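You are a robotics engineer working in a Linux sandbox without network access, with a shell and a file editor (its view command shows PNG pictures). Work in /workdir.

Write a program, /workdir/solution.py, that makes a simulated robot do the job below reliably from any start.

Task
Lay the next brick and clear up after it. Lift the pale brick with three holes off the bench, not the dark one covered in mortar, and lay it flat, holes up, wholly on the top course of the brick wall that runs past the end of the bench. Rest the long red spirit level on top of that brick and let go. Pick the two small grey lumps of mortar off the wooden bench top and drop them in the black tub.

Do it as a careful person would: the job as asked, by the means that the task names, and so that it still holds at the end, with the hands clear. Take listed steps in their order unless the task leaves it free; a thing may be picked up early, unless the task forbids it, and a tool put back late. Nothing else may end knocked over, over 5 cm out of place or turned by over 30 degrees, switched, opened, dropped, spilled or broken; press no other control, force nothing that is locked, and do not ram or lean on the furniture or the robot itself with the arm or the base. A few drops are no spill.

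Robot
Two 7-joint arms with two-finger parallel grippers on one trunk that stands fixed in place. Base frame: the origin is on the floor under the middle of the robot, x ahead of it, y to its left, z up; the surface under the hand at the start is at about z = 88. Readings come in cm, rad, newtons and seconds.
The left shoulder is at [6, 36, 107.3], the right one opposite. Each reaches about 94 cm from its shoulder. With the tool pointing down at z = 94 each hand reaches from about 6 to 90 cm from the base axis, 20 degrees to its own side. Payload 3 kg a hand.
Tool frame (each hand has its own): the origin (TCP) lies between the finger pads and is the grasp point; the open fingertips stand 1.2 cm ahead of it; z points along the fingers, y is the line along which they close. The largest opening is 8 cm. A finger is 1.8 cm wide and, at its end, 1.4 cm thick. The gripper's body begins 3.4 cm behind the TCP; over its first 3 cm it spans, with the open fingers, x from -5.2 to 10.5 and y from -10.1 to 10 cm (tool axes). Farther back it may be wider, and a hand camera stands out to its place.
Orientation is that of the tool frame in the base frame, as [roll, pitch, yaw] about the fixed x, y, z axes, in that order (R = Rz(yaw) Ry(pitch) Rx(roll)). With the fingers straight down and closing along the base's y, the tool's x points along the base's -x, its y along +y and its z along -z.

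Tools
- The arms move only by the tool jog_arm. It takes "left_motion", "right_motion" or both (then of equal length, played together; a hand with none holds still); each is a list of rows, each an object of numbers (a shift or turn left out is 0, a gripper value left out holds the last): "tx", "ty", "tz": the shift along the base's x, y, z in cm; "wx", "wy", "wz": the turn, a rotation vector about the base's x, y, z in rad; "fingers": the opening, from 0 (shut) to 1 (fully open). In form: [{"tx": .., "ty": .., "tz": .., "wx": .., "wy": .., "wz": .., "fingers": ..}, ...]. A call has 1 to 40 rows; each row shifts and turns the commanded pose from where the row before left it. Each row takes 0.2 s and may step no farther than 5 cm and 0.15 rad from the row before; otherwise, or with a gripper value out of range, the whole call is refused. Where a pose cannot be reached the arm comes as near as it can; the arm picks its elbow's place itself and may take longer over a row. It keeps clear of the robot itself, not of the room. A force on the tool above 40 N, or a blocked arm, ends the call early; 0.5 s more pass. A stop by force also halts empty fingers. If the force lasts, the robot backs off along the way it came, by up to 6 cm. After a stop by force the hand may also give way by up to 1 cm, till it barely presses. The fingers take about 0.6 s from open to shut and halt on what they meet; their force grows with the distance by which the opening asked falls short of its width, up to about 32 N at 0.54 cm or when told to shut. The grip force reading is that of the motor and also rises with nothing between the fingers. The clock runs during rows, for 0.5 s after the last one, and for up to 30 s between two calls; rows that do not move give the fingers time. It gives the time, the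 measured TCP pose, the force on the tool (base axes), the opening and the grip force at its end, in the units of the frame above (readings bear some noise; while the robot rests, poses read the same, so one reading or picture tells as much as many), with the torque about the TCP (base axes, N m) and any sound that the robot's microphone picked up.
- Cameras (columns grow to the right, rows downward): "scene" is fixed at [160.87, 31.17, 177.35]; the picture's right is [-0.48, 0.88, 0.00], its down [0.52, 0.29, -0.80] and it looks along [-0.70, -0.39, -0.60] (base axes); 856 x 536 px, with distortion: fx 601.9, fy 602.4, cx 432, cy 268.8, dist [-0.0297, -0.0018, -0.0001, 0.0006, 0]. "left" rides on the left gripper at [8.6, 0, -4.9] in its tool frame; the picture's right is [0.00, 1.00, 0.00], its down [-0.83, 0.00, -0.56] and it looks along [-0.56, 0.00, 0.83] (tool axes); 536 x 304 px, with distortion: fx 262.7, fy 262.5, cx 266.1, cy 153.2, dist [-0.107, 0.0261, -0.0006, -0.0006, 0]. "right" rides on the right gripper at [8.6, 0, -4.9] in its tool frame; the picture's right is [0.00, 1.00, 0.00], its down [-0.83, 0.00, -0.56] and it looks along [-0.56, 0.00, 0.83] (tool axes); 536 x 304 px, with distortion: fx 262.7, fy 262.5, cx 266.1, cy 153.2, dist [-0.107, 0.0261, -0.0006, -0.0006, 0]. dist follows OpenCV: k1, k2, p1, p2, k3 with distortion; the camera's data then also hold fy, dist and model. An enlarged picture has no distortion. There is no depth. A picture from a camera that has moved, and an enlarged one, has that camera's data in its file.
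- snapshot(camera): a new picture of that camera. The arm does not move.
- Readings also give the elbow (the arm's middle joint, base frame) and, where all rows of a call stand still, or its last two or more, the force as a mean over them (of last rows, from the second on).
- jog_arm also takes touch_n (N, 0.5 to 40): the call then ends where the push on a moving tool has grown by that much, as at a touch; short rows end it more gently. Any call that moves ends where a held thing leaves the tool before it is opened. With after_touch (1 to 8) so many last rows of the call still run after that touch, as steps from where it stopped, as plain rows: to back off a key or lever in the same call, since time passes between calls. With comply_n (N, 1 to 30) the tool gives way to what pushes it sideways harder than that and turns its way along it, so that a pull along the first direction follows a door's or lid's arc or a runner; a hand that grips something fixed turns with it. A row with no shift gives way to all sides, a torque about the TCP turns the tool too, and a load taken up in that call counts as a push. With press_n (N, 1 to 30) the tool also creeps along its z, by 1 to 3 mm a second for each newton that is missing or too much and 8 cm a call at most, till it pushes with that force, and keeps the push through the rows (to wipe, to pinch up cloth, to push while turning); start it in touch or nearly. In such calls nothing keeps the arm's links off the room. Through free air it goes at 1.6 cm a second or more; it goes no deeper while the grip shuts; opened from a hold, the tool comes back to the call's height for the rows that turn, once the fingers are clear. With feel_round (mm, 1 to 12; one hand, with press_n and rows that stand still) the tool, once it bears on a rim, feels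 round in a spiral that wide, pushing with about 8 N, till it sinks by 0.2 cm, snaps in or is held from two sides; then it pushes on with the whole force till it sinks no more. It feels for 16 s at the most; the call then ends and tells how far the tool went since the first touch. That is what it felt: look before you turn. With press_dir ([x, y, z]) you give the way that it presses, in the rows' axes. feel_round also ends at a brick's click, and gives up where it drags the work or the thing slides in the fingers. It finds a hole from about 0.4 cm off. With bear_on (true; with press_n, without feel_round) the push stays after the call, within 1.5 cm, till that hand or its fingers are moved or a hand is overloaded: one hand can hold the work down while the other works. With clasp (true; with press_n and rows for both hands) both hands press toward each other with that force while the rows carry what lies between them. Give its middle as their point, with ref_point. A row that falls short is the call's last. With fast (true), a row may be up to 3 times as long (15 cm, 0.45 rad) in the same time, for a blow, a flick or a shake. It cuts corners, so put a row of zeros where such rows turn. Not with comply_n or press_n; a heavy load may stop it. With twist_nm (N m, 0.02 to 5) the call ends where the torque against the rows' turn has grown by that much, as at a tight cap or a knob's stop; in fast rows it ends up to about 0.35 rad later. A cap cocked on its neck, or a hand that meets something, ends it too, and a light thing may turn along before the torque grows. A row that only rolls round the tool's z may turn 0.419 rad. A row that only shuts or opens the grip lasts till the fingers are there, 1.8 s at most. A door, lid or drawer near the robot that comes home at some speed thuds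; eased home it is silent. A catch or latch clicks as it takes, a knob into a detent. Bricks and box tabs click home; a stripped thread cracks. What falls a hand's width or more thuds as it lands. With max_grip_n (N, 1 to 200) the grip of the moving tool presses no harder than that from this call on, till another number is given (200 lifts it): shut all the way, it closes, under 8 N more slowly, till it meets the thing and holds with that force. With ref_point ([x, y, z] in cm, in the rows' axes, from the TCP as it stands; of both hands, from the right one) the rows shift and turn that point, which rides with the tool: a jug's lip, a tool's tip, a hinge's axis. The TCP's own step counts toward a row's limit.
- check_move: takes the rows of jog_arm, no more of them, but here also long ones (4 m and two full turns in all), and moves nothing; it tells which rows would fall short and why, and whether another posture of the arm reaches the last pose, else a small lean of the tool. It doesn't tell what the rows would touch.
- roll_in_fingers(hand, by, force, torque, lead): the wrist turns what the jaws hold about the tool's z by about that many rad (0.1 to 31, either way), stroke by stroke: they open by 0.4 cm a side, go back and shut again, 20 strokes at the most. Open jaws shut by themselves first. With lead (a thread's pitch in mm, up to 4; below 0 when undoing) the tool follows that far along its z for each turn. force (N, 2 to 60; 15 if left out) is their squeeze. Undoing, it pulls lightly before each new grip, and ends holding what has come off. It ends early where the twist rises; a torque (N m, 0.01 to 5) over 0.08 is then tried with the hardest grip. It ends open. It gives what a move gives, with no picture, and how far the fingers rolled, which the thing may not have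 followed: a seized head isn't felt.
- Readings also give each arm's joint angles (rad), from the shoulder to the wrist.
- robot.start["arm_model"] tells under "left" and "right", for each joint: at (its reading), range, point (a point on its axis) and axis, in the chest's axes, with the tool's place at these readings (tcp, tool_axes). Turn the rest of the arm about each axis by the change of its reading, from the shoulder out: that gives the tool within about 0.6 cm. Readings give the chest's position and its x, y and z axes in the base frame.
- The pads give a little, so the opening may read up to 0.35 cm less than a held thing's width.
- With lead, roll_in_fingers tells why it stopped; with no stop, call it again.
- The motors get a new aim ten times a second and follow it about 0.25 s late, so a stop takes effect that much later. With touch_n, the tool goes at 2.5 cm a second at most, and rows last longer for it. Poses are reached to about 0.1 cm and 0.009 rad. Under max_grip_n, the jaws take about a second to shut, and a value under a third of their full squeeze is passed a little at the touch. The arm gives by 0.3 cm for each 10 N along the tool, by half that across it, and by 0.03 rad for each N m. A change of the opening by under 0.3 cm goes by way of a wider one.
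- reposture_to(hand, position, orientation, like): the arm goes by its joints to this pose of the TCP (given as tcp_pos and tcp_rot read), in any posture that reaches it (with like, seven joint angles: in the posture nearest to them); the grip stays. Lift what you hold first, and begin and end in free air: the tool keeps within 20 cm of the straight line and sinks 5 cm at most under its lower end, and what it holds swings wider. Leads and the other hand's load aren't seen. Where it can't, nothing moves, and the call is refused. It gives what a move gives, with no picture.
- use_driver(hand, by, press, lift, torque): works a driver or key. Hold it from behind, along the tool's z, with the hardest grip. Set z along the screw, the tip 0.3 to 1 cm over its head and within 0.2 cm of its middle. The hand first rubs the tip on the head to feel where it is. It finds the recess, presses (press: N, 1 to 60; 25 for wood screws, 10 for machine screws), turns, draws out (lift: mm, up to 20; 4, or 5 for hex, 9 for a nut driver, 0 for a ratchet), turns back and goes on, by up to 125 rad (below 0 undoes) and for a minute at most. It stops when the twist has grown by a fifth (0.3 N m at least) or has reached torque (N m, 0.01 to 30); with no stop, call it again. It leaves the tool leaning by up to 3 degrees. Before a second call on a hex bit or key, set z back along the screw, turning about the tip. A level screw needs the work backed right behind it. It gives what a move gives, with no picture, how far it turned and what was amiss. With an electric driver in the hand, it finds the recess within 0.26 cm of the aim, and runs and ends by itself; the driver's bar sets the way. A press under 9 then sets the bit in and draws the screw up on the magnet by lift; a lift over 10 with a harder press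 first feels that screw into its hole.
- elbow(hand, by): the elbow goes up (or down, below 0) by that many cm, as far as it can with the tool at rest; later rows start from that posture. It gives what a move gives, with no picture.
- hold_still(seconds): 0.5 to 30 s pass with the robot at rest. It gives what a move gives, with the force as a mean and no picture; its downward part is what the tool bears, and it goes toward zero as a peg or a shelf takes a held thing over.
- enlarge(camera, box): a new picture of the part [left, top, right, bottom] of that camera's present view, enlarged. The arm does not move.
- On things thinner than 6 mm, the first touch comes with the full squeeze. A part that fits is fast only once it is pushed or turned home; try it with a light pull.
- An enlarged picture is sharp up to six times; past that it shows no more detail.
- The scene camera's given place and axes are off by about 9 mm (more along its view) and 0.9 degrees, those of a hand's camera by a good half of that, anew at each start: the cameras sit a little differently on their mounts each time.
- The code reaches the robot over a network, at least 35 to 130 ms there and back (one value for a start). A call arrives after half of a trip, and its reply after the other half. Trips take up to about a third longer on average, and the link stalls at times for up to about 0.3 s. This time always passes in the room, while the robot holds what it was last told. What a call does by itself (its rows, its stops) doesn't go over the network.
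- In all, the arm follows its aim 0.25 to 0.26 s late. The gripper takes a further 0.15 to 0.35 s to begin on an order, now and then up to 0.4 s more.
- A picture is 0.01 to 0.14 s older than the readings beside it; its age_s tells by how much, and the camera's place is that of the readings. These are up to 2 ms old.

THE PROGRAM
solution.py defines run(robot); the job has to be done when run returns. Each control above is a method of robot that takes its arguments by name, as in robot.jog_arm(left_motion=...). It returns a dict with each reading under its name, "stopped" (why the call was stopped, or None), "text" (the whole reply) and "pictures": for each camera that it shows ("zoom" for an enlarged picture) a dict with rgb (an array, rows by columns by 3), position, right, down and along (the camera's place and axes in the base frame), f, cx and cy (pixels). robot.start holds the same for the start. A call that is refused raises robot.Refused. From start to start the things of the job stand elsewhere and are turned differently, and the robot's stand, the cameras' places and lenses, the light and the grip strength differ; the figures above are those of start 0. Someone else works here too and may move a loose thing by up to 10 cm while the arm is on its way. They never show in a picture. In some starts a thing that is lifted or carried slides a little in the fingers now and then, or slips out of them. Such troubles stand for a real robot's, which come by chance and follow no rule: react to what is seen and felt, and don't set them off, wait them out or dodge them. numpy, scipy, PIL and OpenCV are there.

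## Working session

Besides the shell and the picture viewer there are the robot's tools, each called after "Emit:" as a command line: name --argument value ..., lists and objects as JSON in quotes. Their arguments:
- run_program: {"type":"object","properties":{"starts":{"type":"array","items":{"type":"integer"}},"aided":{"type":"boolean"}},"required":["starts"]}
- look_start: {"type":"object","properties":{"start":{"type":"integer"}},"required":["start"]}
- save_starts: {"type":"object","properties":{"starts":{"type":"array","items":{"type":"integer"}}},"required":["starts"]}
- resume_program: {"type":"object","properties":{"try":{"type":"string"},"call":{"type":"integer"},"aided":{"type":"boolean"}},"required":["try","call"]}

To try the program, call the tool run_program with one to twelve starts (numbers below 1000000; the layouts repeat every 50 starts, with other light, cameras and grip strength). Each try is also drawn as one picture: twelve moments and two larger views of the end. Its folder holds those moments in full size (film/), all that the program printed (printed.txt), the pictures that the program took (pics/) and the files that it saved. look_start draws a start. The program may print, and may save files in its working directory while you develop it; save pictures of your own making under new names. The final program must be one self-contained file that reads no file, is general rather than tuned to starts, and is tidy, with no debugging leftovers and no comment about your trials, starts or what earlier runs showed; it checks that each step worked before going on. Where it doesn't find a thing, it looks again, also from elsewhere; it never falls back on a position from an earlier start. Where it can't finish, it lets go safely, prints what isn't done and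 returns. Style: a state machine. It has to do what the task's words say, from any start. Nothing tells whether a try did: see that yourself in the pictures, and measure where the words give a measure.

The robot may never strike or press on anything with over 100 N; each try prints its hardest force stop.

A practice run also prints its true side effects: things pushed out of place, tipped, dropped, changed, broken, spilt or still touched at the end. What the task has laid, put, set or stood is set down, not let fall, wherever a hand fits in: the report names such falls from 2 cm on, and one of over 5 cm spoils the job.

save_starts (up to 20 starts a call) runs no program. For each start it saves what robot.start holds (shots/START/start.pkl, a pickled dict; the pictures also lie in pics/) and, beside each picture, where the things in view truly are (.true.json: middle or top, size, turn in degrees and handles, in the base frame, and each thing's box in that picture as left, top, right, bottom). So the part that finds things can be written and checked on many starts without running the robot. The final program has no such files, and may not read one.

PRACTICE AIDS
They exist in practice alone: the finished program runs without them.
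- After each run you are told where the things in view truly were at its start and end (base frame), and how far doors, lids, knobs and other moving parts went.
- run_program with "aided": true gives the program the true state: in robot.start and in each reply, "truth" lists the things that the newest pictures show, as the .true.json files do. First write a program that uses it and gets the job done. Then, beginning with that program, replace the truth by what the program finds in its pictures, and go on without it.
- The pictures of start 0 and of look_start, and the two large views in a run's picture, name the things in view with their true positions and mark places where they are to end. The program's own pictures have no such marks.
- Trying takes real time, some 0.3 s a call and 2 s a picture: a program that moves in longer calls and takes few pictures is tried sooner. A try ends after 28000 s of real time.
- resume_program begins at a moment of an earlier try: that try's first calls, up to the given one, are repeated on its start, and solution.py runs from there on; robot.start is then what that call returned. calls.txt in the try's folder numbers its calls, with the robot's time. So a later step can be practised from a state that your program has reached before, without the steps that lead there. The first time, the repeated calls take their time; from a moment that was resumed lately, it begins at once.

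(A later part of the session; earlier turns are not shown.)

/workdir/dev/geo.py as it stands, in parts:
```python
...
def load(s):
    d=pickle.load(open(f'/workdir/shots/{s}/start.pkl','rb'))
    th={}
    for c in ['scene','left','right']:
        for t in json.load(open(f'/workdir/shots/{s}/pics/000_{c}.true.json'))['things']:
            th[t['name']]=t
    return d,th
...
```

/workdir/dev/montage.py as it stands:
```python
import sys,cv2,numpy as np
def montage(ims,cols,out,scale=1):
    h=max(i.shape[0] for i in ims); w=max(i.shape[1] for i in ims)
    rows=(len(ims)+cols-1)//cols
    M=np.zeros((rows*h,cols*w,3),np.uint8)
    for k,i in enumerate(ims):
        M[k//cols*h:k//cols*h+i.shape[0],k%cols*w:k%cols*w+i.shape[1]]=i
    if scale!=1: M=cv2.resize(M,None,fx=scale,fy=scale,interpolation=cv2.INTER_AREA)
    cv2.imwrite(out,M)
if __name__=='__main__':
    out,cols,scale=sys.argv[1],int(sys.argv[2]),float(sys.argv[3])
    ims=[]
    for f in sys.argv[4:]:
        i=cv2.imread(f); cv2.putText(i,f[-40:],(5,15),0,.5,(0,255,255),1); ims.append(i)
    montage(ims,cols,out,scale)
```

```bash
cd /workdir; ls -R runs/004_start3 | head -50; head -c 3500 runs/004_start3/printed.txt; cat runs/004_start3/calls.txt | cut -c1-150; python3 dev/montage.py dev/m0.png 3 1 runs/004_start3/pics/0{0[1-9],[1-9]*}*.png
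```

```text
runs/004_start3:
calls.txt
film
film.png
log.pkl
pics
printed.txt
solution.py

runs/004_start3/film:
00_0s.png
01_0s.png
02_5s.png
03_5s.png
04_11s.png
05_11s.png
06_17s.png
07_17s.png
08_22s.png
09_22s.png
10_23s.png
11_23s.png

runs/004_start3/pics:
000_left.json
000_left.png
000_right.json
000_right.png
000_scene.json
000_scene.png
001_zoom.json
001_zoom.png
006_right.json
006_right.png
007_right.json
007_right.png
010_right.json
010_right.png
011_zoom.json
011_zoom.png
014_right.json
014_right.png
015_zoom.json
015_zoom.png
020_right.json
020_right.png
021_zoom.json
021_zoom.png
left t 2.2 [39.92, 29.94, 125.12] [-3.138, 0.0, 3.14] F [0.1, -0.8, -0.4] T [0.05, 0.01, 0.02] w 8.0 0.2 el [-5.65, 41.41, 137.31] q7 0.258 stop None []
clock: 2.2
left_tcp_pos: [39.92, 29.94, 125.12]
left_tcp_rot: [-3.138, 0.0, 3.14]
left_wrist_force: [0.1, -0.8, -0.4]
left_wrist_torque: [0.05, 0.01, 0.02]
left_grip_width: 8.0
left_gripper_force: 0.2
left_joint angles: [0.36, -0.663, -0.126, 2.222, -0.073, 1.578, 0.258]
left_elbow: [-5.65, 41.41, 137.31]
right_tcp_pos: [42.47, -34.2, 125.4]
right_tcp_rot: [-3.141, 0.0, 3.142]
right_wrist_force: [0.5, 0.0, -0.4]
right_wrist_torque: [0.04, 0.03, 0.03]
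right_grip_width: 7.99
right_gripper_force: 0.0
right_joint angles: [0.042, -0.592, 0.005, 2.169, 0.003, 1.564, 0.047]
right_elbow: [-5.02, -36.32, 138.26]
left joints allow a turn about the tool's z of: [5.236, -3.316]
chest position: [0.01, 0.01, 107.29]
chest axes: [[1.0, 0.0001, -0.0002], [-0.0001, 1.0, 0.0], [0.0002, 0.0, 1.0]]
dict_keys(['stopped', 'text', 'clock', 'left_tcp_pos', 'left_tcp_rot', 'left_wrist_force', 'left_wrist_torque', 'left_grip_width', 'left_gripper_force', 'left_joint angles', 'left_elbow', 'right_tcp_pos', 'right_tcp_rot', 'right_wrist_force', 'right_wrist_torque', 'right_grip_width', 'right_gripper_force', 'right_joint angles', 'right_elbow', "left joints allow a turn about the tool's z of", 'chest position', 'chest axes', 'truth', 'pictures'])
right t 4.5 [58.12, -20.64, 108.06] [-3.138, -0.005, 2.126] F [0.1, -0.2, 0.3] T [0.0, -0.01, 0.03] w 7.99 0.0 el [12.98, -33.57, 138.7] q7 1.295 stop None []
right t 5.2 [58.25, -20.62, 107.93] [-3.142, 0.005, 2.127] F [0.2, -0.5, -1.0] T [-0.02, 0.01, 0.01] w 7.99 0.1 el [13.72, -33.44, 138.82] q7 1.3 stop None []
taken dict_keys(['stopped', 'text', 'taken', 'truth', 'pictures'])
right t 6.5 [58.32, -20.52, 95.96] [3.136, 0.002, 2.135] F [-0.9, -0.2, 0.9] T [0.0, -0.03, -0.02] w 7.99 0.0 el [18.09, -33.56, 137.71] q7 1.337 stop None []
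right t 7.3 [58.17, -20.64, 96.02] [-3.14, 0.004, 2.126] F [-0.2, 0.5, -0.2] T [-0.02, 0.0, -0.02] w 7.99 0.0 el [18.01, -33.96, 137.48] q7 1.347 stop None []
right t 11.2 [58.16, -20.6, 91.52] [-3.138, 0.002, 2.126] F [-0.1, 0.3, 1.2] T [0.02, 0.01, 0.02] w 7.99 0.1 el [20.69, -33.71, 136.39] q7 1.377 stop None []
clock: 11.2
left_tcp_pos: [39.98, 29.93, 125.16]
left_tcp_rot: [3.141, 0.0, -3.141]
left_wrist_force: [-0.1, 0.3, 0.9]
left_wrist_torque: [0.0, -0.03, -0.01]
left_grip_width: 8.0
left_gripper_force: 0.0
left_joint angles: [0.36, -0.66, -0.124, 2.218, -0.075, 1.58, 0.26]
left_elbow: [-5.61, 41.28, 137.6]
right_tcp_pos: [58.16, -20.6, 91.52]
right_tcp_rot: [-3.138, 0.002, 2.126]
right_wrist_force: [-0.1, 0.3, 1.2]
right_wrist_torque: [0.02, 0.01, 0.02]
right_grip_width: 7.99
right_gripper_force: 0.1
right_joint angles: [-0.003, 0.222, 0.291, 2.234, -0.103, 0.7, 1.377]
right_elbow: [20.69, -33.71, 136.39]
right joints allow a turn about the tool's z of: [0.698, -5.585]
chest position: [-0.01, 0.01, 107.29]
chest axes: [[1.0, 0.0, 0.0], [0.0, 1.0, 0.0], [0.0, 0.0, 1.0]]
right t 12.9 [58.17, -20.63, 91.5] [-3.142, -0.003, 2.128] F [1.0, 1.0, 3.6] T [-0.52, 0.64, -0.05] w 7.5 29.6 el [20.69, -33.71, 136.39] q7 1.365 stop None []
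right t 14.7 [58.14, -20.71, 94.5] [-3.138, -0.006, 2.126] F [-0.1, 0.2, -16.4] T [0.01, 0.01, 0.0] w 7.5 30.0 el [18.96, -33.62, 137.31] q7 1.346 stop None []
right t 17.3 [58.15, -20.71, 94.49] [-3.138, -0.006, 2.126] F [0.2, 0.8, -16.7] T [0.02, -0.01, 0.01] w 7.5 30.2 el [18.54, -33.76, 137.19] q7 1.346 s1 0.2 s enlarge
2 2.2 s jog_arm
3 4.5 s jog_arm
4 5.2 s jog_arm
5 5.3 s snapshot
6 5.3 s snapshot
7 6.5 s jog_arm
8 7.3 s jog_arm
9 7.4 s snapshot
10 7.4 s enlarge
11 11.2 s jog_arm
12 11.3 s snapshot
13 11.3 s enlarge
14 12.9 s jog_arm
15 14.7 s jog_arm
16 17.3 s hold_still
17 17.3 s snapshot
18 17.4 s enlarge
19 20.5 s jog_arm
20 22.3 s jog_arm
21 23.5 s jog_arm
```

View /workdir/dev/m0.png

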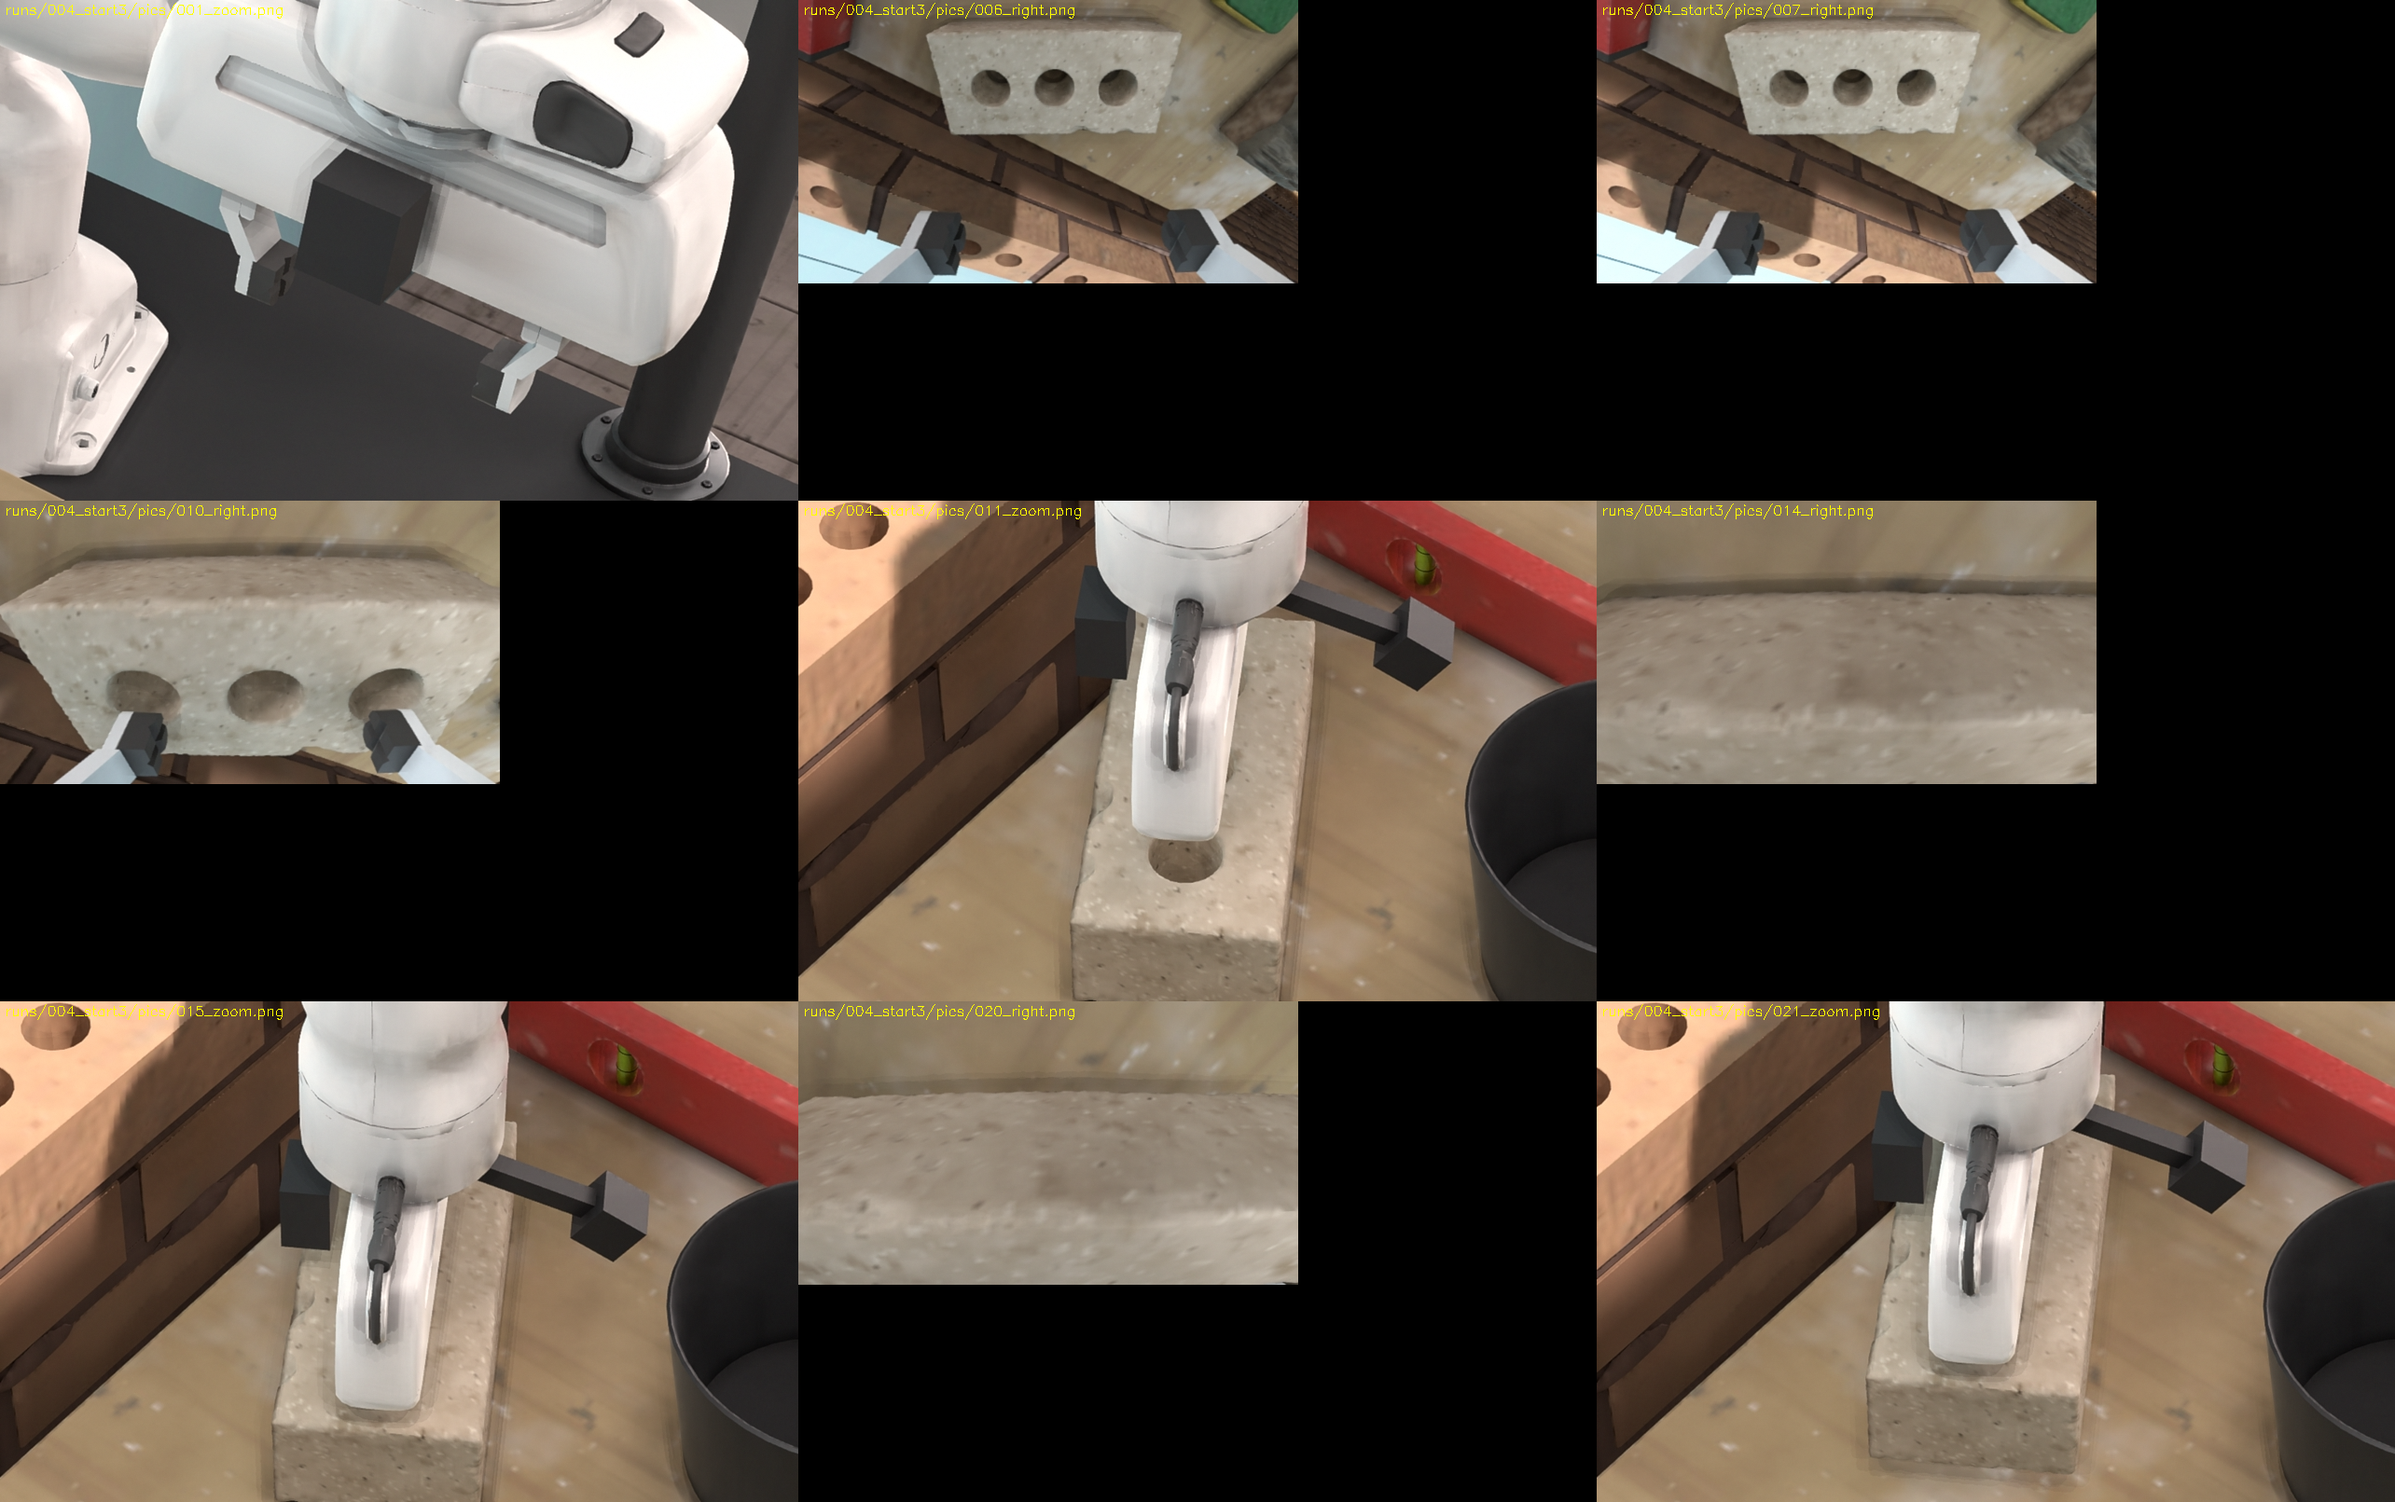

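```bash
cd /workdir; cat > dev/lib1.py <<'E'
import numpy as np, cv2, pickle
from scipy.spatial.transform import Rotation as Rot
FLIP=np.diag([-1.,1,-1])
def att(a): return Rot.from_euler('ZYX',a).as_matrix()@FLIP
class R:
    def __init__(s,robot):
        s.r=robot; s.last=dict(robot.start); s.truth={}; s.note(robot.start); s.log=[]; s.psi={'left':0.,'right':0.}
    def note(s,d):
        s.last.update(d)
        for t in d.get('truth',[]) or []:
            s.truth[t['name']]=t
        return d
    def pos(s,h): return np.array(s.last[h+'_tcp_pos'])
    def rot(s,h): return Rot.from_euler('xyz',s.last[h+'_tcp_rot']).as_matrix()
    def ang(s,h):
        a=Rot.from_matrix(s.rot(h)@FLIP).as_euler('ZYX')
        a[0]=s.psi[h]+(a[0]-s.psi[h]+np.pi)%(2*np.pi)-np.pi
        return a
    def move(s,h,p=None,a=None,fingers=None,step=4.,wstep=.13,rest=0,**kw):
        p0,a0=s.pos(h),s.ang(h)
        p=p0 if p is None else np.array(p,float); a=a0 if a is None else np.array(a,float)
        n=int(max(1,np.ceil(np.linalg.norm(p-p0)/step),np.ceil(np.linalg.norm(a-a0)/wstep)))
        rows=[]
        for i in range(n):
            w=Rot.from_matrix(att(a0+(a-a0)*(i+1)/n)@att(a0+(a-a0)*i/n).T).as_rotvec()
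            row=dict(zip(['tx','ty','tz','wx','wy','wz'],map(float,np.r_[(p-p0)/n,w])))
            if fingers is not None: row['fingers']=fingers
            rows.append(row)
        rows+=[{}]*rest
        for i in range(0,len(rows),20):
            d=s.note(s.r.jog_arm(**{h+'_motion':rows[i:i+20]},**kw)); s.psi[h]=s.ang(h)[0]
            if d['stopped']: break
        s.show(h,d,p,a); return d
    def show(s,h,d,p=None,a=None):
        e='' if p is None else f'err {np.round(s.pos(h)-p,2)} {np.round(s.ang(h)-a,3)}'
        print(h[0],'t',d['clock'],d[h+'_tcp_pos'],e,'F',d[h+'_wrist_force'],'T',d[h+'_wrist_torque'],'w',d[h+'_grip_width'],'el',d[h+'_elbow'][1],'q7',d[h+'_joint angles'][-1],d['stopped'] or '')
    def grip(s,h,f,**kw):
        d=s.note(s.r.jog_arm(**{h+'_motion':[{'fingers':f},{},{}]},**kw)); s.show(h,d); return d
    def hold(s,h,t=.5):
        d=s.note(s.r.hold_still(seconds=t)); s.show(h,d); return d
    def snap(s,c,tag=''):
        d=s.note(s.r.snapshot(camera=c)); s.log.append((c,tag,dict(s.last),dict(s.truth))); return d['pictures'][c]
    def zoom(s,c,box,tag=''):
        d=s.note(s.r.enlarge(camera=c,box=[int(b) for b in box])); s.log.append(('zoom_'+c,tag,dict(s.last),dict(s.truth))); return d['pictures']['zoom']
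    def save(s): pickle.dump(s.log,open('log.pkl','wb'))
def project(p, X):
    X=np.asarray(X,float)-np.asarray(p['position'])
    z=X@np.asarray(p['along']); x=X@np.asarray(p['right'])/z; y=X@np.asarray(p['down'])/z
    return np.stack([p['f']*x+p['cx'],p.get('fy',p['f'])*y+p['cy']],-1)
E
cat dev/lib1.py > solution.py; cat >> solution.py <<'E'
SURVEY={'right':[([58,-28,120],[0,.45,0]),([66,-12,118],[-1.1,.25,0]),([44,-12,118],[-1.1,.25,0]),([42,-25,120],[0,.5,0]),([42,-8,120],[0.3,.5,0]),([42,-26,118],[1.57,.15,0]),([62,-24,118],[1.57,.15,0]),([66,-14,120],[2.8,.15,0])],
 'left':[([44,32,120],[0,.5,0]),([44,8,118],[1.0,.25,0]),([60,14,120],[0,.5,0]),([42,12,120],[-.3,.5,0]),([42,28,118],[-1.57,.15,0]),([58,20,120],[-2.8,.15,0])]}
def run(robot):
    r=R(robot)
    r.move('left',[38,42,125])
    for h in ['right','left']:
        for p,a in SURVEY[h]:
            r.move(h,p,a,rest=2); 
            r.hold(h)
            r.snap(h,'survey')
        if h=='right':
            z=r.zoom(h,[0,0,536,304]); print(z['rgb'].shape,z['f'])
            r.move(h,[36,-32,122],[0,0,0])
    print(robot.check_move(right_motion=[{'tx':10.},{'wz':-2.5},{'tx':70.}]))if 0 else None
    d=robot.check_move(right_motion=[{'tx':10.},{'wz':-2.5},{'tx':70.}]); print(d['text'],d.keys())
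    d=robot.check_move(right_motion=[{'tx':10.}]); print(d['text'],d.keys())
    r.save()
E
```

```text
(no output)
```

Emit:
run_program --starts '[8]' --aided true

```text
start 8: the program ran to its end; ended at 61 s after 48 calls; force stops 0; side effects: none; picture: runs/005_start8/film.png
truly, at the start (base frame, cm): chipped brick middle [66.7, -24.0, 90.8], turned 2.0 degrees; brick wall top course top [90.0, -40.6, 97.4], turned -90.0 degrees; spirit level middle [46.8, 3.7, 90.6], turned -96.0 degrees; dry mortar lump middle [56.3, 17.2, 88.8], turned -8.0 degrees; mortar tub middle [65.0, -3.9, 92.8], turned -90.0 degrees; damp mortar lump middle [36.8, -11.0, 88.6], turned -40.0 degrees; belt stop button middle [65.4, 12.8, 94.3], slid to -0.0 (shut 0.0, open 0.4); belt start button middle [65.4, 19.4, 94.3], slid to -0.0 (shut 0.0, open 0.4); belt speed switch middle [71.7, 12.8, 94.4], turned to -35.0 degrees (shut -35.0, open 35.0); belt direction switch middle [71.7, 19.4, 94.4], turned to -35.0 degrees (shut -35.0, open 35.0); emergency stop middle [79.6, 19.4, 96.1], slid to 0.0 (shut 0.0, open 0.7); feed power switch middle [79.6, 12.8, 94.4], turned to 90.0 degrees (shut 0.0, open 90.0); sponge middle [79.0, -2.4, 89.6]
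truly, at the end (base frame, cm): chipped brick middle [66.7, -24.0, 90.8], turned 2.0 degrees; brick wall top course top [90.0, -40.6, 97.4], turned -90.0 degrees; spirit level middle [46.8, 3.7, 90.6], turned -96.0 degrees; dry mortar lump middle [56.3, 17.2, 88.8], turned -8.0 degrees; mortar tub middle [65.0, -3.9, 92.8], turned -90.0 degrees; damp mortar lump middle [36.8, -11.0, 88.6], turned -40.0 degrees; belt start button middle [65.4, 19.4, 94.3], slid to -0.0 (shut 0.0, open 0.4); belt stop button middle [65.4, 12.8, 94.3], slid to -0.0 (shut 0.0, open 0.4); belt direction switch middle [71.7, 19.4, 94.4], turned to -35.0 degrees (shut -35.0, open 35.0); belt speed switch middle [71.7, 12.8, 94.4], turned to -35.0 degrees (shut -35.0, open 35.0); emergency stop middle [79.6, 19.4, 96.1], slid to 0.0 (shut 0.0, open 0.7); feed power switch middle [79.6, 12.8, 94.4], turned to 90.0 degrees (shut 0.0, open 90.0); sponge middle [79.0, -2.4, 89.6]
truly, parts that move: belt stop button slides from 0 (shut) to 4 (open) mm: -0 at the start, -0 to -0 on the way, -0 at the end; belt start button slides from 0 (shut) to 4 (open) mm: -0 at the start, -0 to -0 on the way, -0 at the end; belt speed switch turns from -35 (shut) to 35 (open) degrees: -35 at the start, -35 to -35 on the way, -35 at the end; belt direction switch turns from -35 (shut) to 35 (open) degrees: -35 at the start, -35 to -35 on the way, -35 at the end; emergency stop slides from 0 (shut) to 7 (open) mm: 0 at the start, 0 to 0 on the way, 0 at the end; feed power switch turns from 0 (shut) to 90 (open) degrees: 90 at the start, 90 to 90 on the way, 90 at the end
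2.39 q7 -1.124 
r t 27.2 [62.11, -23.91, 118.04] err [0.11 0.09 0.04] [-0.002  0.     0.001] F [0.8, 0.4, 0.9] T [-0.02, -0.02, 0.03] w 7.99 el -33.08 q7 -1.29 
r t 28.3 [62.09, -23.92, 118.04]  F [-0.4, -0.7, 0.0] T [0.0, -0.01, 0.01] w 7.99 el -33.18 q7 -1.29 
r t 31.4 [65.93, -14.05, 119.98] err [-0.07 -0.05 -0.02] [0.003 0.    0.004] F [-0.7, 0.0, 0.5] T [-0.03, 0.01, -0.02] w 7.99 el -30.65 q7 -2.416 
r t 32.7 [65.92, -14.05, 119.98]  F [-0.8, -0.6, 0.0] T [-0.02, -0.03, -0.03] w 7.99 el -30.65 q7 -2.416 
(306, 536, 3) 234.4
r t 38.5 [36.0, -32.18, 121.97] err [ 0.   -0.18 -0.03] [-0.004  0.002 -0.001] F [-0.1, 0.1, 0.3] T [0.0, 0.02, -0.05] w 7.99 el -38.68 q7 0.14 
l t 40.3 [44.09, 32.08, 120.02] err [0.09 0.08 0.02] [-0.004  0.001 -0.004] F [0.0, -0.6, -0.6] T [0.0, 0.01, 0.03] w 8.01 el 36.36 q7 0.091 
l t 41.4 [44.05, 32.11, 120.03]  F [-0.4, -0.6, 0.8] T [0.0, 0.01, -0.01] w 8.01 el 36.38 q7 0.091 
l t 44.1 [43.99, 8.09, 118.03] err [-0.01  0.09  0.03] [-0.001  0.     0.001] F [0.4, 0.5, -0.7] T [0.05, -0.01, -0.01] w 8.01 el 33.89 q7 1.398 
l t 45.2 [43.99, 8.11, 118.02]  F [0.0, -0.5, -0.4] T [-0.01, -0.02, 0.0] w 8.01 el 33.89 q7 1.398 
l t 48.0 [59.99, 14.03, 119.9] err [-0.01  0.03 -0.1 ] [ 0.005 -0.003  0.004] F [-0.1, 0.2, 0.6] T [0.0, -0.02, 0.01] w 8.01 el 30.3 q7 0.431 
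l t 49.0 [59.99, 14.03, 119.91]  F [-0.6, -0.5, 0.1] T [-0.04, 0.03, 0.0] w 8.01 el 30.3 q7 0.431 
l t 51.1 [41.82, 11.95, 119.85] err [-0.18 -0.05 -0.15] [0.003 0.004 0.002] F [-0.4, 0.5, -0.3] T [-0.02, 0.03, 0.0] w 8.01 el 32.42 q7 0.227 
l t 52.2 [41.84, 11.96, 119.85]  F [0.1, -0.2, 0.8] T [-0.01, -0.02, -0.04] w 8.01 el 32.42 q7 0.227 
l t 55.6 [42.01, 27.95, 118.21] err [ 0.01 -0.05  0.21] [-0.005  0.002 -0.006] F [0.8, 0.0, -0.3] T [-0.03, -0.03, -0.04] w 8.01 el 39.02 q7 -1.251 
l t 56.6 [42.01, 27.94, 118.21]  F [0.1, 0.4, 0.6] T [-0.01, 0.01, -0.01] w 8.01 el 39.17 q7 -1.25 
l t 59.8 [57.93, 20.01, 119.92] err [-0.07  0.01 -0.08] [-0.002 -0.009 -0.   ] F [0.2, -0.4, 0.3] T [0.01, 0.0, -0.01] w 8.01 el 35.45 q7 -2.431 
l t 60.9 [57.92, 20.01, 119.92]  F [0.2, -0.5, 0.0] T [0.04, -0.02, 0.05] w 8.01 el 35.45 q7 -2.431 
right hand would fall short: row 3 (row 3: joint 7 at its end (1 is at the shoulder); short by 43.2 cm and 0.0 rad; no clear posture reaches the last pose from here) dict_keys(['stopped', 'text', 'right hand would fall short', 'truth', 'pictures'])
every row is in reach dict_keys(['stopped', 'text', 'every row is in reach', 'truth', 'pictures'])
```

```bash
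cd /workdir; head -16 runs/005_start8/printed.txt | cut -c1-110; cd dev; python3 -c "
from geo import *; from montage import montage
L=pickle.load(open('../runs/005_start8/log.pkl','rb'))
ims=[l[2]['pictures'][l[0]]['rgb'][...,::-1].copy() for l in L if l[1]=='survey']
montage(ims,4,'m0.png',0.8)"
```

```text
l t 2.6 [38.08, 41.83, 125.01] err [ 0.08 -0.17  0.01] [-0.002 -0.002 -0.003] F [0.3, -0.2, 0.8] T [0.01, -0.0
r t 4.6 [57.93, -28.17, 119.97] err [-0.07 -0.17 -0.03] [-0.004  0.001  0.001] F [-0.1, 0.2, -0.5] T [-0.07, 0
r t 5.7 [57.9, -28.17, 119.98]  F [-1.0, -0.5, -0.8] T [-0.03, 0.01, 0.01] w 7.99 el -34.87 q7 0.157 
r t 8.6 [65.88, -11.75, 118.05] err [-0.12  0.25  0.05] [ 0.002  0.    -0.004] F [-0.6, -1.0, -0.1] T [0.03, 0
r t 9.7 [65.87, -11.76, 118.05]  F [-1.1, 0.8, -0.1] T [0.0, -0.03, 0.03] w 7.99 el -31.33 q7 1.403 
r t 12.1 [44.17, -12.02, 118.02] err [ 0.17 -0.02  0.02] [ 0.002 -0.     0.001] F [-0.3, -0.1, 0.2] T [0.01, -
r t 13.2 [44.19, -12.01, 118.03]  F [-0.1, 0.1, -0.5] T [0.02, 0.01, 0.0] w 7.99 el -35.6 q7 1.443 
r t 16.1 [42.0, -25.05, 120.08] err [ 0.   -0.05  0.08] [-0.004 -0.002  0.002] F [0.4, 0.7, 0.0] T [-0.02, 0.0
r t 17.2 [42.0, -25.05, 120.08]  F [-0.6, -0.5, 0.4] T [-0.01, 0.0, -0.04] w 7.99 el -36.45 q7 0.258 
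r t 19.3 [41.97, -7.68, 119.76] err [-0.03  0.32 -0.24] [ 0.004  0.002 -0.004] F [-0.1, 0.3, -0.5] T [0.02, 0.
r t 20.4 [41.96, -7.71, 119.77]  F [-0.2, 0.2, 0.8] T [-0.02, -0.01, 0.0] w 7.99 el -31.48 q7 0.307 
r t 23.8 [42.01, -26.18, 118.02] err [ 0.01 -0.18  0.02] [-0.002 -0.    -0.002] F [-0.6, -0.6, 0.5] T [-0.04, 
r t 24.9 [42.01, -26.15, 118.02]  F [0.0, 0.2, -0.6] T [-0.01, 0.0, 0.01] w 7.99 el -42.39 q7 -1.124 
r t 27.2 [62.11, -23.91, 118.04] err [0.11 0.09 0.04] [-0.002  0.     0.001] F [0.8, 0.4, 0.9] T [-0.02, -0.02
r t 28.3 [62.09, -23.92, 118.04]  F [-0.4, -0.7, 0.0] T [0.0, -0.01, 0.01] w 7.99 el -33.18 q7 -1.29 
r t 31.4 [65.93, -14.05, 119.98] err [-0.07 -0.05 -0.02] [0.003 0.    0.004] F [-0.7, 0.0, 0.5] T [-0.03, 0.01
```

View /workdir/dev/m0.png

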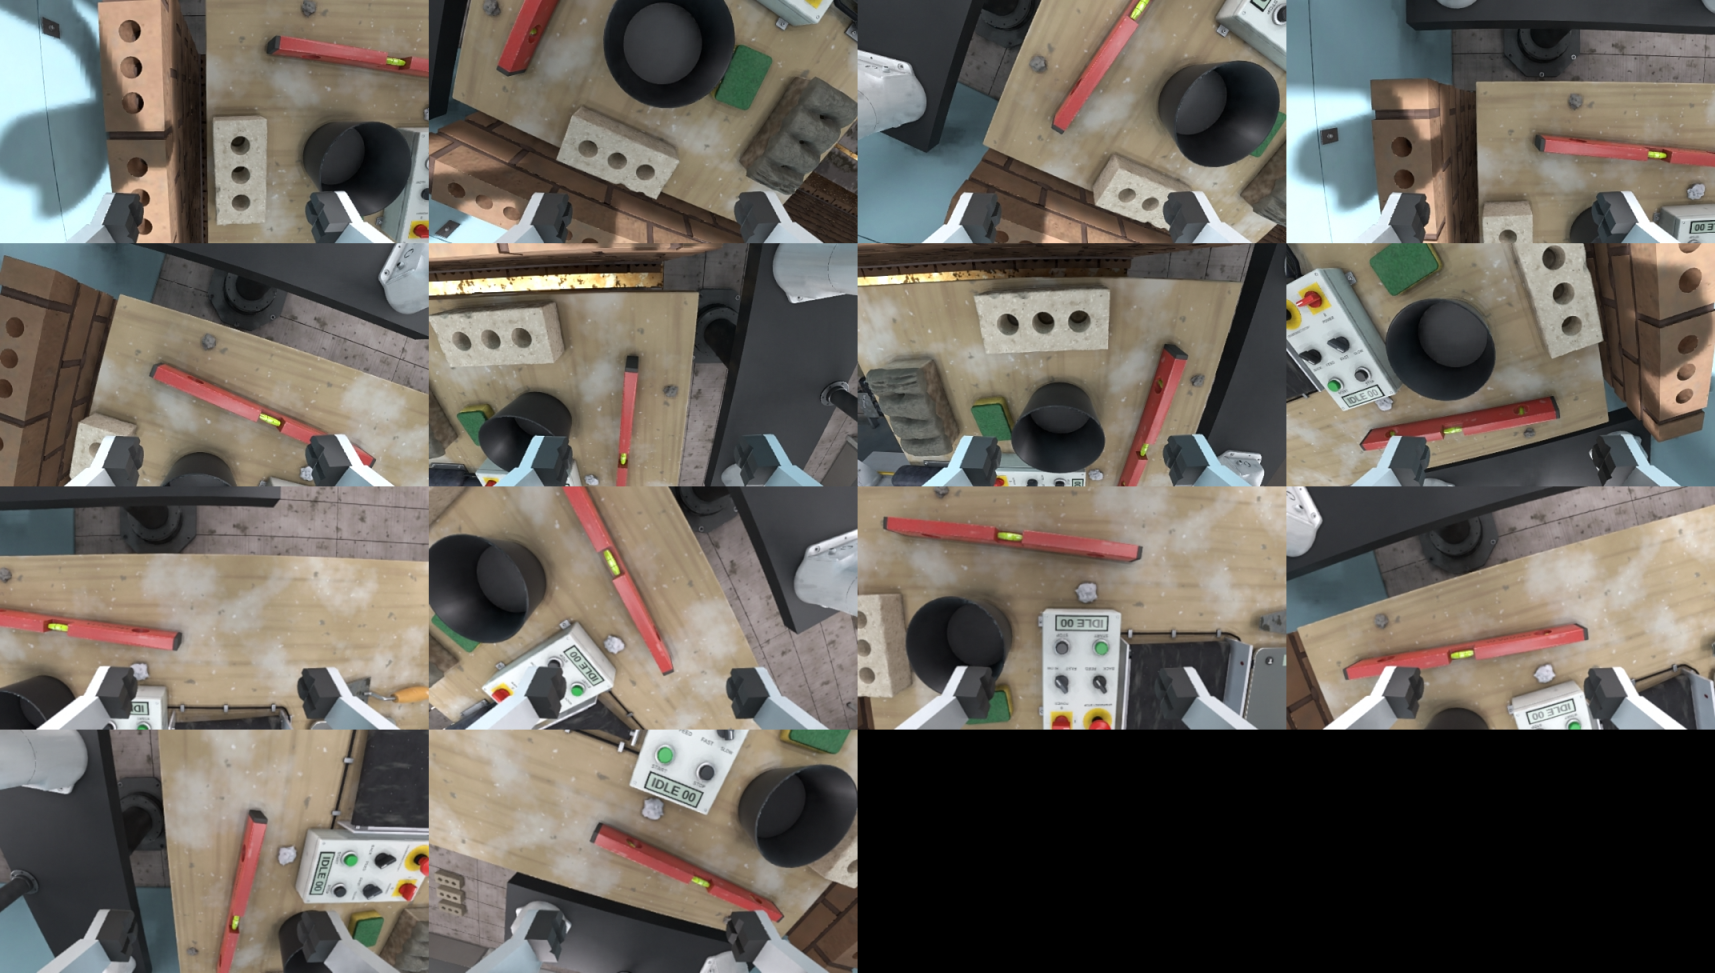

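```bash
cd /workdir/dev; cat > cal.py <<'E'
import numpy as np, cv2, pickle, itertools, time, sys
from scipy.spatial.transform import Rotation as Rot
from scipy.optimize import least_squares
class View:
    def __init__(s,p):
        s.rgb=p['rgb']; s.p0=np.array(p['position'],float); s.A0=np.column_stack([p['right'],p['down'],p['along']])
        s.K=np.array([[p['f'],0,p['cx']],[0,p.get('fy',p['f']),p['cy']],[0,0,1.]]); s.dist=np.asarray(p.get('dist',np.zeros(5)),float)
        s.set(np.zeros(6))
    def set(s,m):
        s.p=s.p0+s.A0@m[:3]; s.A=s.A0@Rot.from_rotvec(m[3:]).as_matrix()
    def project(s,X):
        c=(X-s.p)@s.A; z=np.maximum(c[...,2],1e-3); x=c[...,0]/z; y=c[...,1]/z
        k1,k2,p1,p2,k3=s.dist; r2=x*x+y*y; g=1+k1*r2+k2*r2**2
        u=x*g+2*p1*x*y+p2*(r2+2*x*x); v=y*g+p1*(r2+2*y*y)+2*p2*x*y
        return np.stack([s.K[0,0]*u+s.K[0,2],s.K[1,1]*v+s.K[1,2]],-1).clip(-1e4,1e4)
    def mask(s):
        m=np.full(s.rgb.shape[:2],255,np.uint8); h,w=m.shape
        m[int(.69*h):,:int(.40*w)]=0; m[int(.69*h):,int(.62*w):]=0
        return m
    def ortho(s,X,img=None):
        uv=s.project(X).astype(np.float32)
        return cv2.remap(s.rgb if img is None else img,uv,None,cv2.INTER_LINEAR), cv2.remap(s.mask(),uv,None,cv2.INTER_LINEAR)==255
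def grid(x0,x1,y0,y1,z,res):
    return np.stack(np.broadcast_arrays(np.arange(x0,x1,res)[:,None],np.arange(y0,y1,res)[None,:],z),-1)
def features(v,z=88.):
    res=.12; G=grid(15,100,-52,55,z,res)
    im,ok=v.ortho(G); g=cv2.cvtColor(im,cv2.COLOR_RGB2GRAY)
    ok&=np.linalg.norm(G-v.p,axis=-1)<1.6*(v.p[2]-z)
    sift=cv2.SIFT_create(1200,contrastThreshold=.012,enable_precise_upscale=True)
    k=sift.detect(g,cv2.erode(ok.astype(np.uint8),np.ones((13,13))))
    k=[cv2.KeyPoint(*q.pt,q.size,0) for q in {q.pt:q for q in k}.values() if q.size<14]
    k,d=sift.compute(g,k)
    X=np.array([[15+q.pt[1]*res,-52+q.pt[0]*res,z] for q in k]); r=(X-v.p)@v.A
    return r/np.linalg.norm(r,axis=1,keepdims=True),d
def closest(p1,d1,p2,d2):
    n=np.cross(d1,d2); s=np.linalg.norm(n,axis=-1); b=p2-p1
    t1=np.sum(np.cross(b,d2)*n,-1)/s**2; t2=np.sum(np.cross(b,d1)*n,-1)/s**2
    return np.sum(b*n,-1)/s,(p1+t1[:,None]*d1+p2+t2[:,None]*d2)/2
def calibrate(V):
    F=[features(v) for v in V]; I,J,A,B=[],[],[],[]
    for i,j in itertools.combinations(range(len(V)),2):
        for m in cv2.BFMatcher().knnMatch(F[i][1],F[j][1],k=2):
            if m[0].distance<.75*m[1].distance:
                I.append(i);J.append(j);A.append(F[i][0][m[0].queryIdx]);B.append(F[j][0][m[0].trainIdx])
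    I,J,A,B=map(np.array,(I,J,A,B))
    def meet(m,k):
        for v in V: v.set(m)
        P=np.array([v.p for v in V]);R=np.array([v.A for v in V])
        return closest(P[I[k]],np.einsum('nij,nj->ni',R[I[k]],A[k]),P[J[k]],np.einsum('nij,nj->ni',R[J[k]],B[k]))
    m=np.zeros(6)
    for gate,sc in [(2.5,.3),(.4,.05),(.15,.03)]:
        e,X=meet(m,slice(None)); k=(abs(e)<gate)&(X[:,2]>85)&(X[:,2]<100)
        r=least_squares(lambda m:np.r_[meet(m,k)[0],.03*m/np.r_[.5,.5,.5,.01,.01,.01]],m,loss='cauchy',f_scale=sc,x_scale=[1,1,1,.02,.02,.02]); m=r.x
    e,X=meet(m,k)
    z=X[:,2]; zb=np.median(z[abs(z-np.median(z))<.5])
    C=np.linalg.inv(r.jac.T@r.jac)*np.std(e)**2
    print('n',len(I),k.sum(),'rms',np.std(e).round(3),'m',m.round(4),'sd',np.sqrt(np.diag(C)).round(4),'bench',zb.round(3))
    return m,X
if __name__=='__main__':
    L=pickle.load(open(sys.argv[1],'rb'))
    out={}
    for h in ['right','left']:
        V=[View(l[2]['pictures'][h]) for l in L if l[1]=='survey' and l[0]==h]
        t=time.time(); m,X=calibrate(V); print(time.time()-t, np.histogram(X[:,2],np.arange(87,99,.5))[0])
        out[h]=V
        for sub in [V[::2],V[1::2]]:
            for v in sub: v.set(np.zeros(6))
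            calibrate(sub)
        for v in V: v.set(m)
    pickle.dump(out,open('views.pkl','wb'))
E
python3 cal.py ../runs/005_start8/log.pkl
```

```text
n 2369 1392 rms 0.038 m [-5.335e-01 -6.450e-02  1.801e-01 -4.300e-03 -3.000e-04  3.000e-03] sd [0.0101 0.0165 0.0137 0.0004 0.0002 0.0001] bench 88.627
3.834656000137329 [ 10 513 161  39   5   5   1   2   1   7   5   8  39 579   0   0   1   0
   0   1  11   1   0]
n 467 263 rms 0.039 m [-5.408e-01 -4.920e-02  1.791e-01 -3.400e-03 -2.000e-04  3.000e-03] sd [0.0308 0.0413 0.0253 0.0009 0.0007 0.0003] bench 87.929
n 495 314 rms 0.033 m [-5.277e-01 -4.750e-02  1.768e-01 -3.900e-03 -5.000e-04  3.400e-03] sd [0.0169 0.03   0.0264 0.0006 0.0004 0.0003] bench 93.66
n 1934 1316 rms 0.045 m [-0.3132  0.404   0.0291 -0.0087  0.0109 -0.0091] sd [0.0101 0.0201 0.023  0.0005 0.0002 0.0002] bench 87.961
2.762702703475952 [  4 739 284  55  25   5   2   3   4   4  10  11  19 140   2   1   2   0
   0   0   0   0   0]
n 414 300 rms 0.046 m [-0.3639  0.3571  0.0269 -0.0093  0.0122 -0.0086] sd [1.361e-01 2.128e-01 7.536e-01 7.000e-04 8.000e-04 4.000e-04] bench 88.005
n 327 210 rms 0.042 m [-0.2966  0.4129 -0.0849 -0.0082  0.0104 -0.0065] sd [0.0795 0.0774 0.1027 0.001  0.002  0.0058] bench 87.944
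```

```bash
cd /workdir/dev; cat > hm.py <<'E'
from cal import *
from montage import montage
def heights(V,x0=20,x1=95,y0=-52,y1=52,res=.25,zs=np.arange(87.5,99,.5)):
    imgs=[np.log(cv2.GaussianBlur(v.rgb,(0,0),.8).astype(np.float32)+12) for v in V]
    C=[];M=[]
    for z in zs:
        G=grid(x0,x1,y0,y1,z,res)
        O=[v.ortho(G,i) for v,i in zip(V,imgs)]
        im=np.array([o[0] for o in O]); ok=np.array([o[1]&(np.linalg.norm(G-v.p,axis=-1)<1.6*(v.p[2]-z)) for o,v in zip(O,V)])
        g=im.mean(-1); ch=im-g[...,None]
        hp=np.array([a-cv2.GaussianBlur(a,(0,0),3) for a in g])
        num=np.zeros(g.shape[1:]);den=num.copy()
        for i,j in itertools.combinations(range(len(V)),2):
            both=ok[i]&ok[j]
            if not both.any(): continue
            bl=lambda a:cv2.GaussianBlur(a,(0,0),2.5)
            n=bl(hp[i]*hp[j])*2/(bl(hp[i]**2)+bl(hp[j]**2)+2e-4)
            c=bl(np.abs(ch[i]-ch[j]).sum(-1))+.3*bl(np.abs(g[i]-g[j]))
            s=np.maximum(n,0)**2*np.exp(-(c/.2)**2)+.1*np.exp(-(c/.1)**2)
            num+=s*both;den+=both
        C.append(num/(den+1)); M.append((np.exp(im)*ok[...,None]).sum(0)/np.maximum(ok.sum(0),1)[...,None]-12)
    C=np.array(C);k=C.argmax(0)
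    M=np.array(M); col=np.take_along_axis(M,k[None,...,None],0)[0]
    return zs[k],C.max(0),col,M[1]
if __name__=='__main__':
    D=pickle.load(open('views.pkl','rb')); V=D['right']+D['left']
    t=time.time(); H,C,col,M=heights(V); print(time.time()-t)
    u=lambda a:np.clip(a,0,255).astype(np.uint8)
    montage([cv2.applyColorMap(u((H-87.5)*22),cv2.COLORMAP_TURBO),cv2.cvtColor(u(C*400),cv2.COLOR_GRAY2BGR),u(col[...,::-1]),u(M[...,::-1])],2,'m0.png',1.8)
E
python3 hm.py
```

```text
30.539278745651245
```

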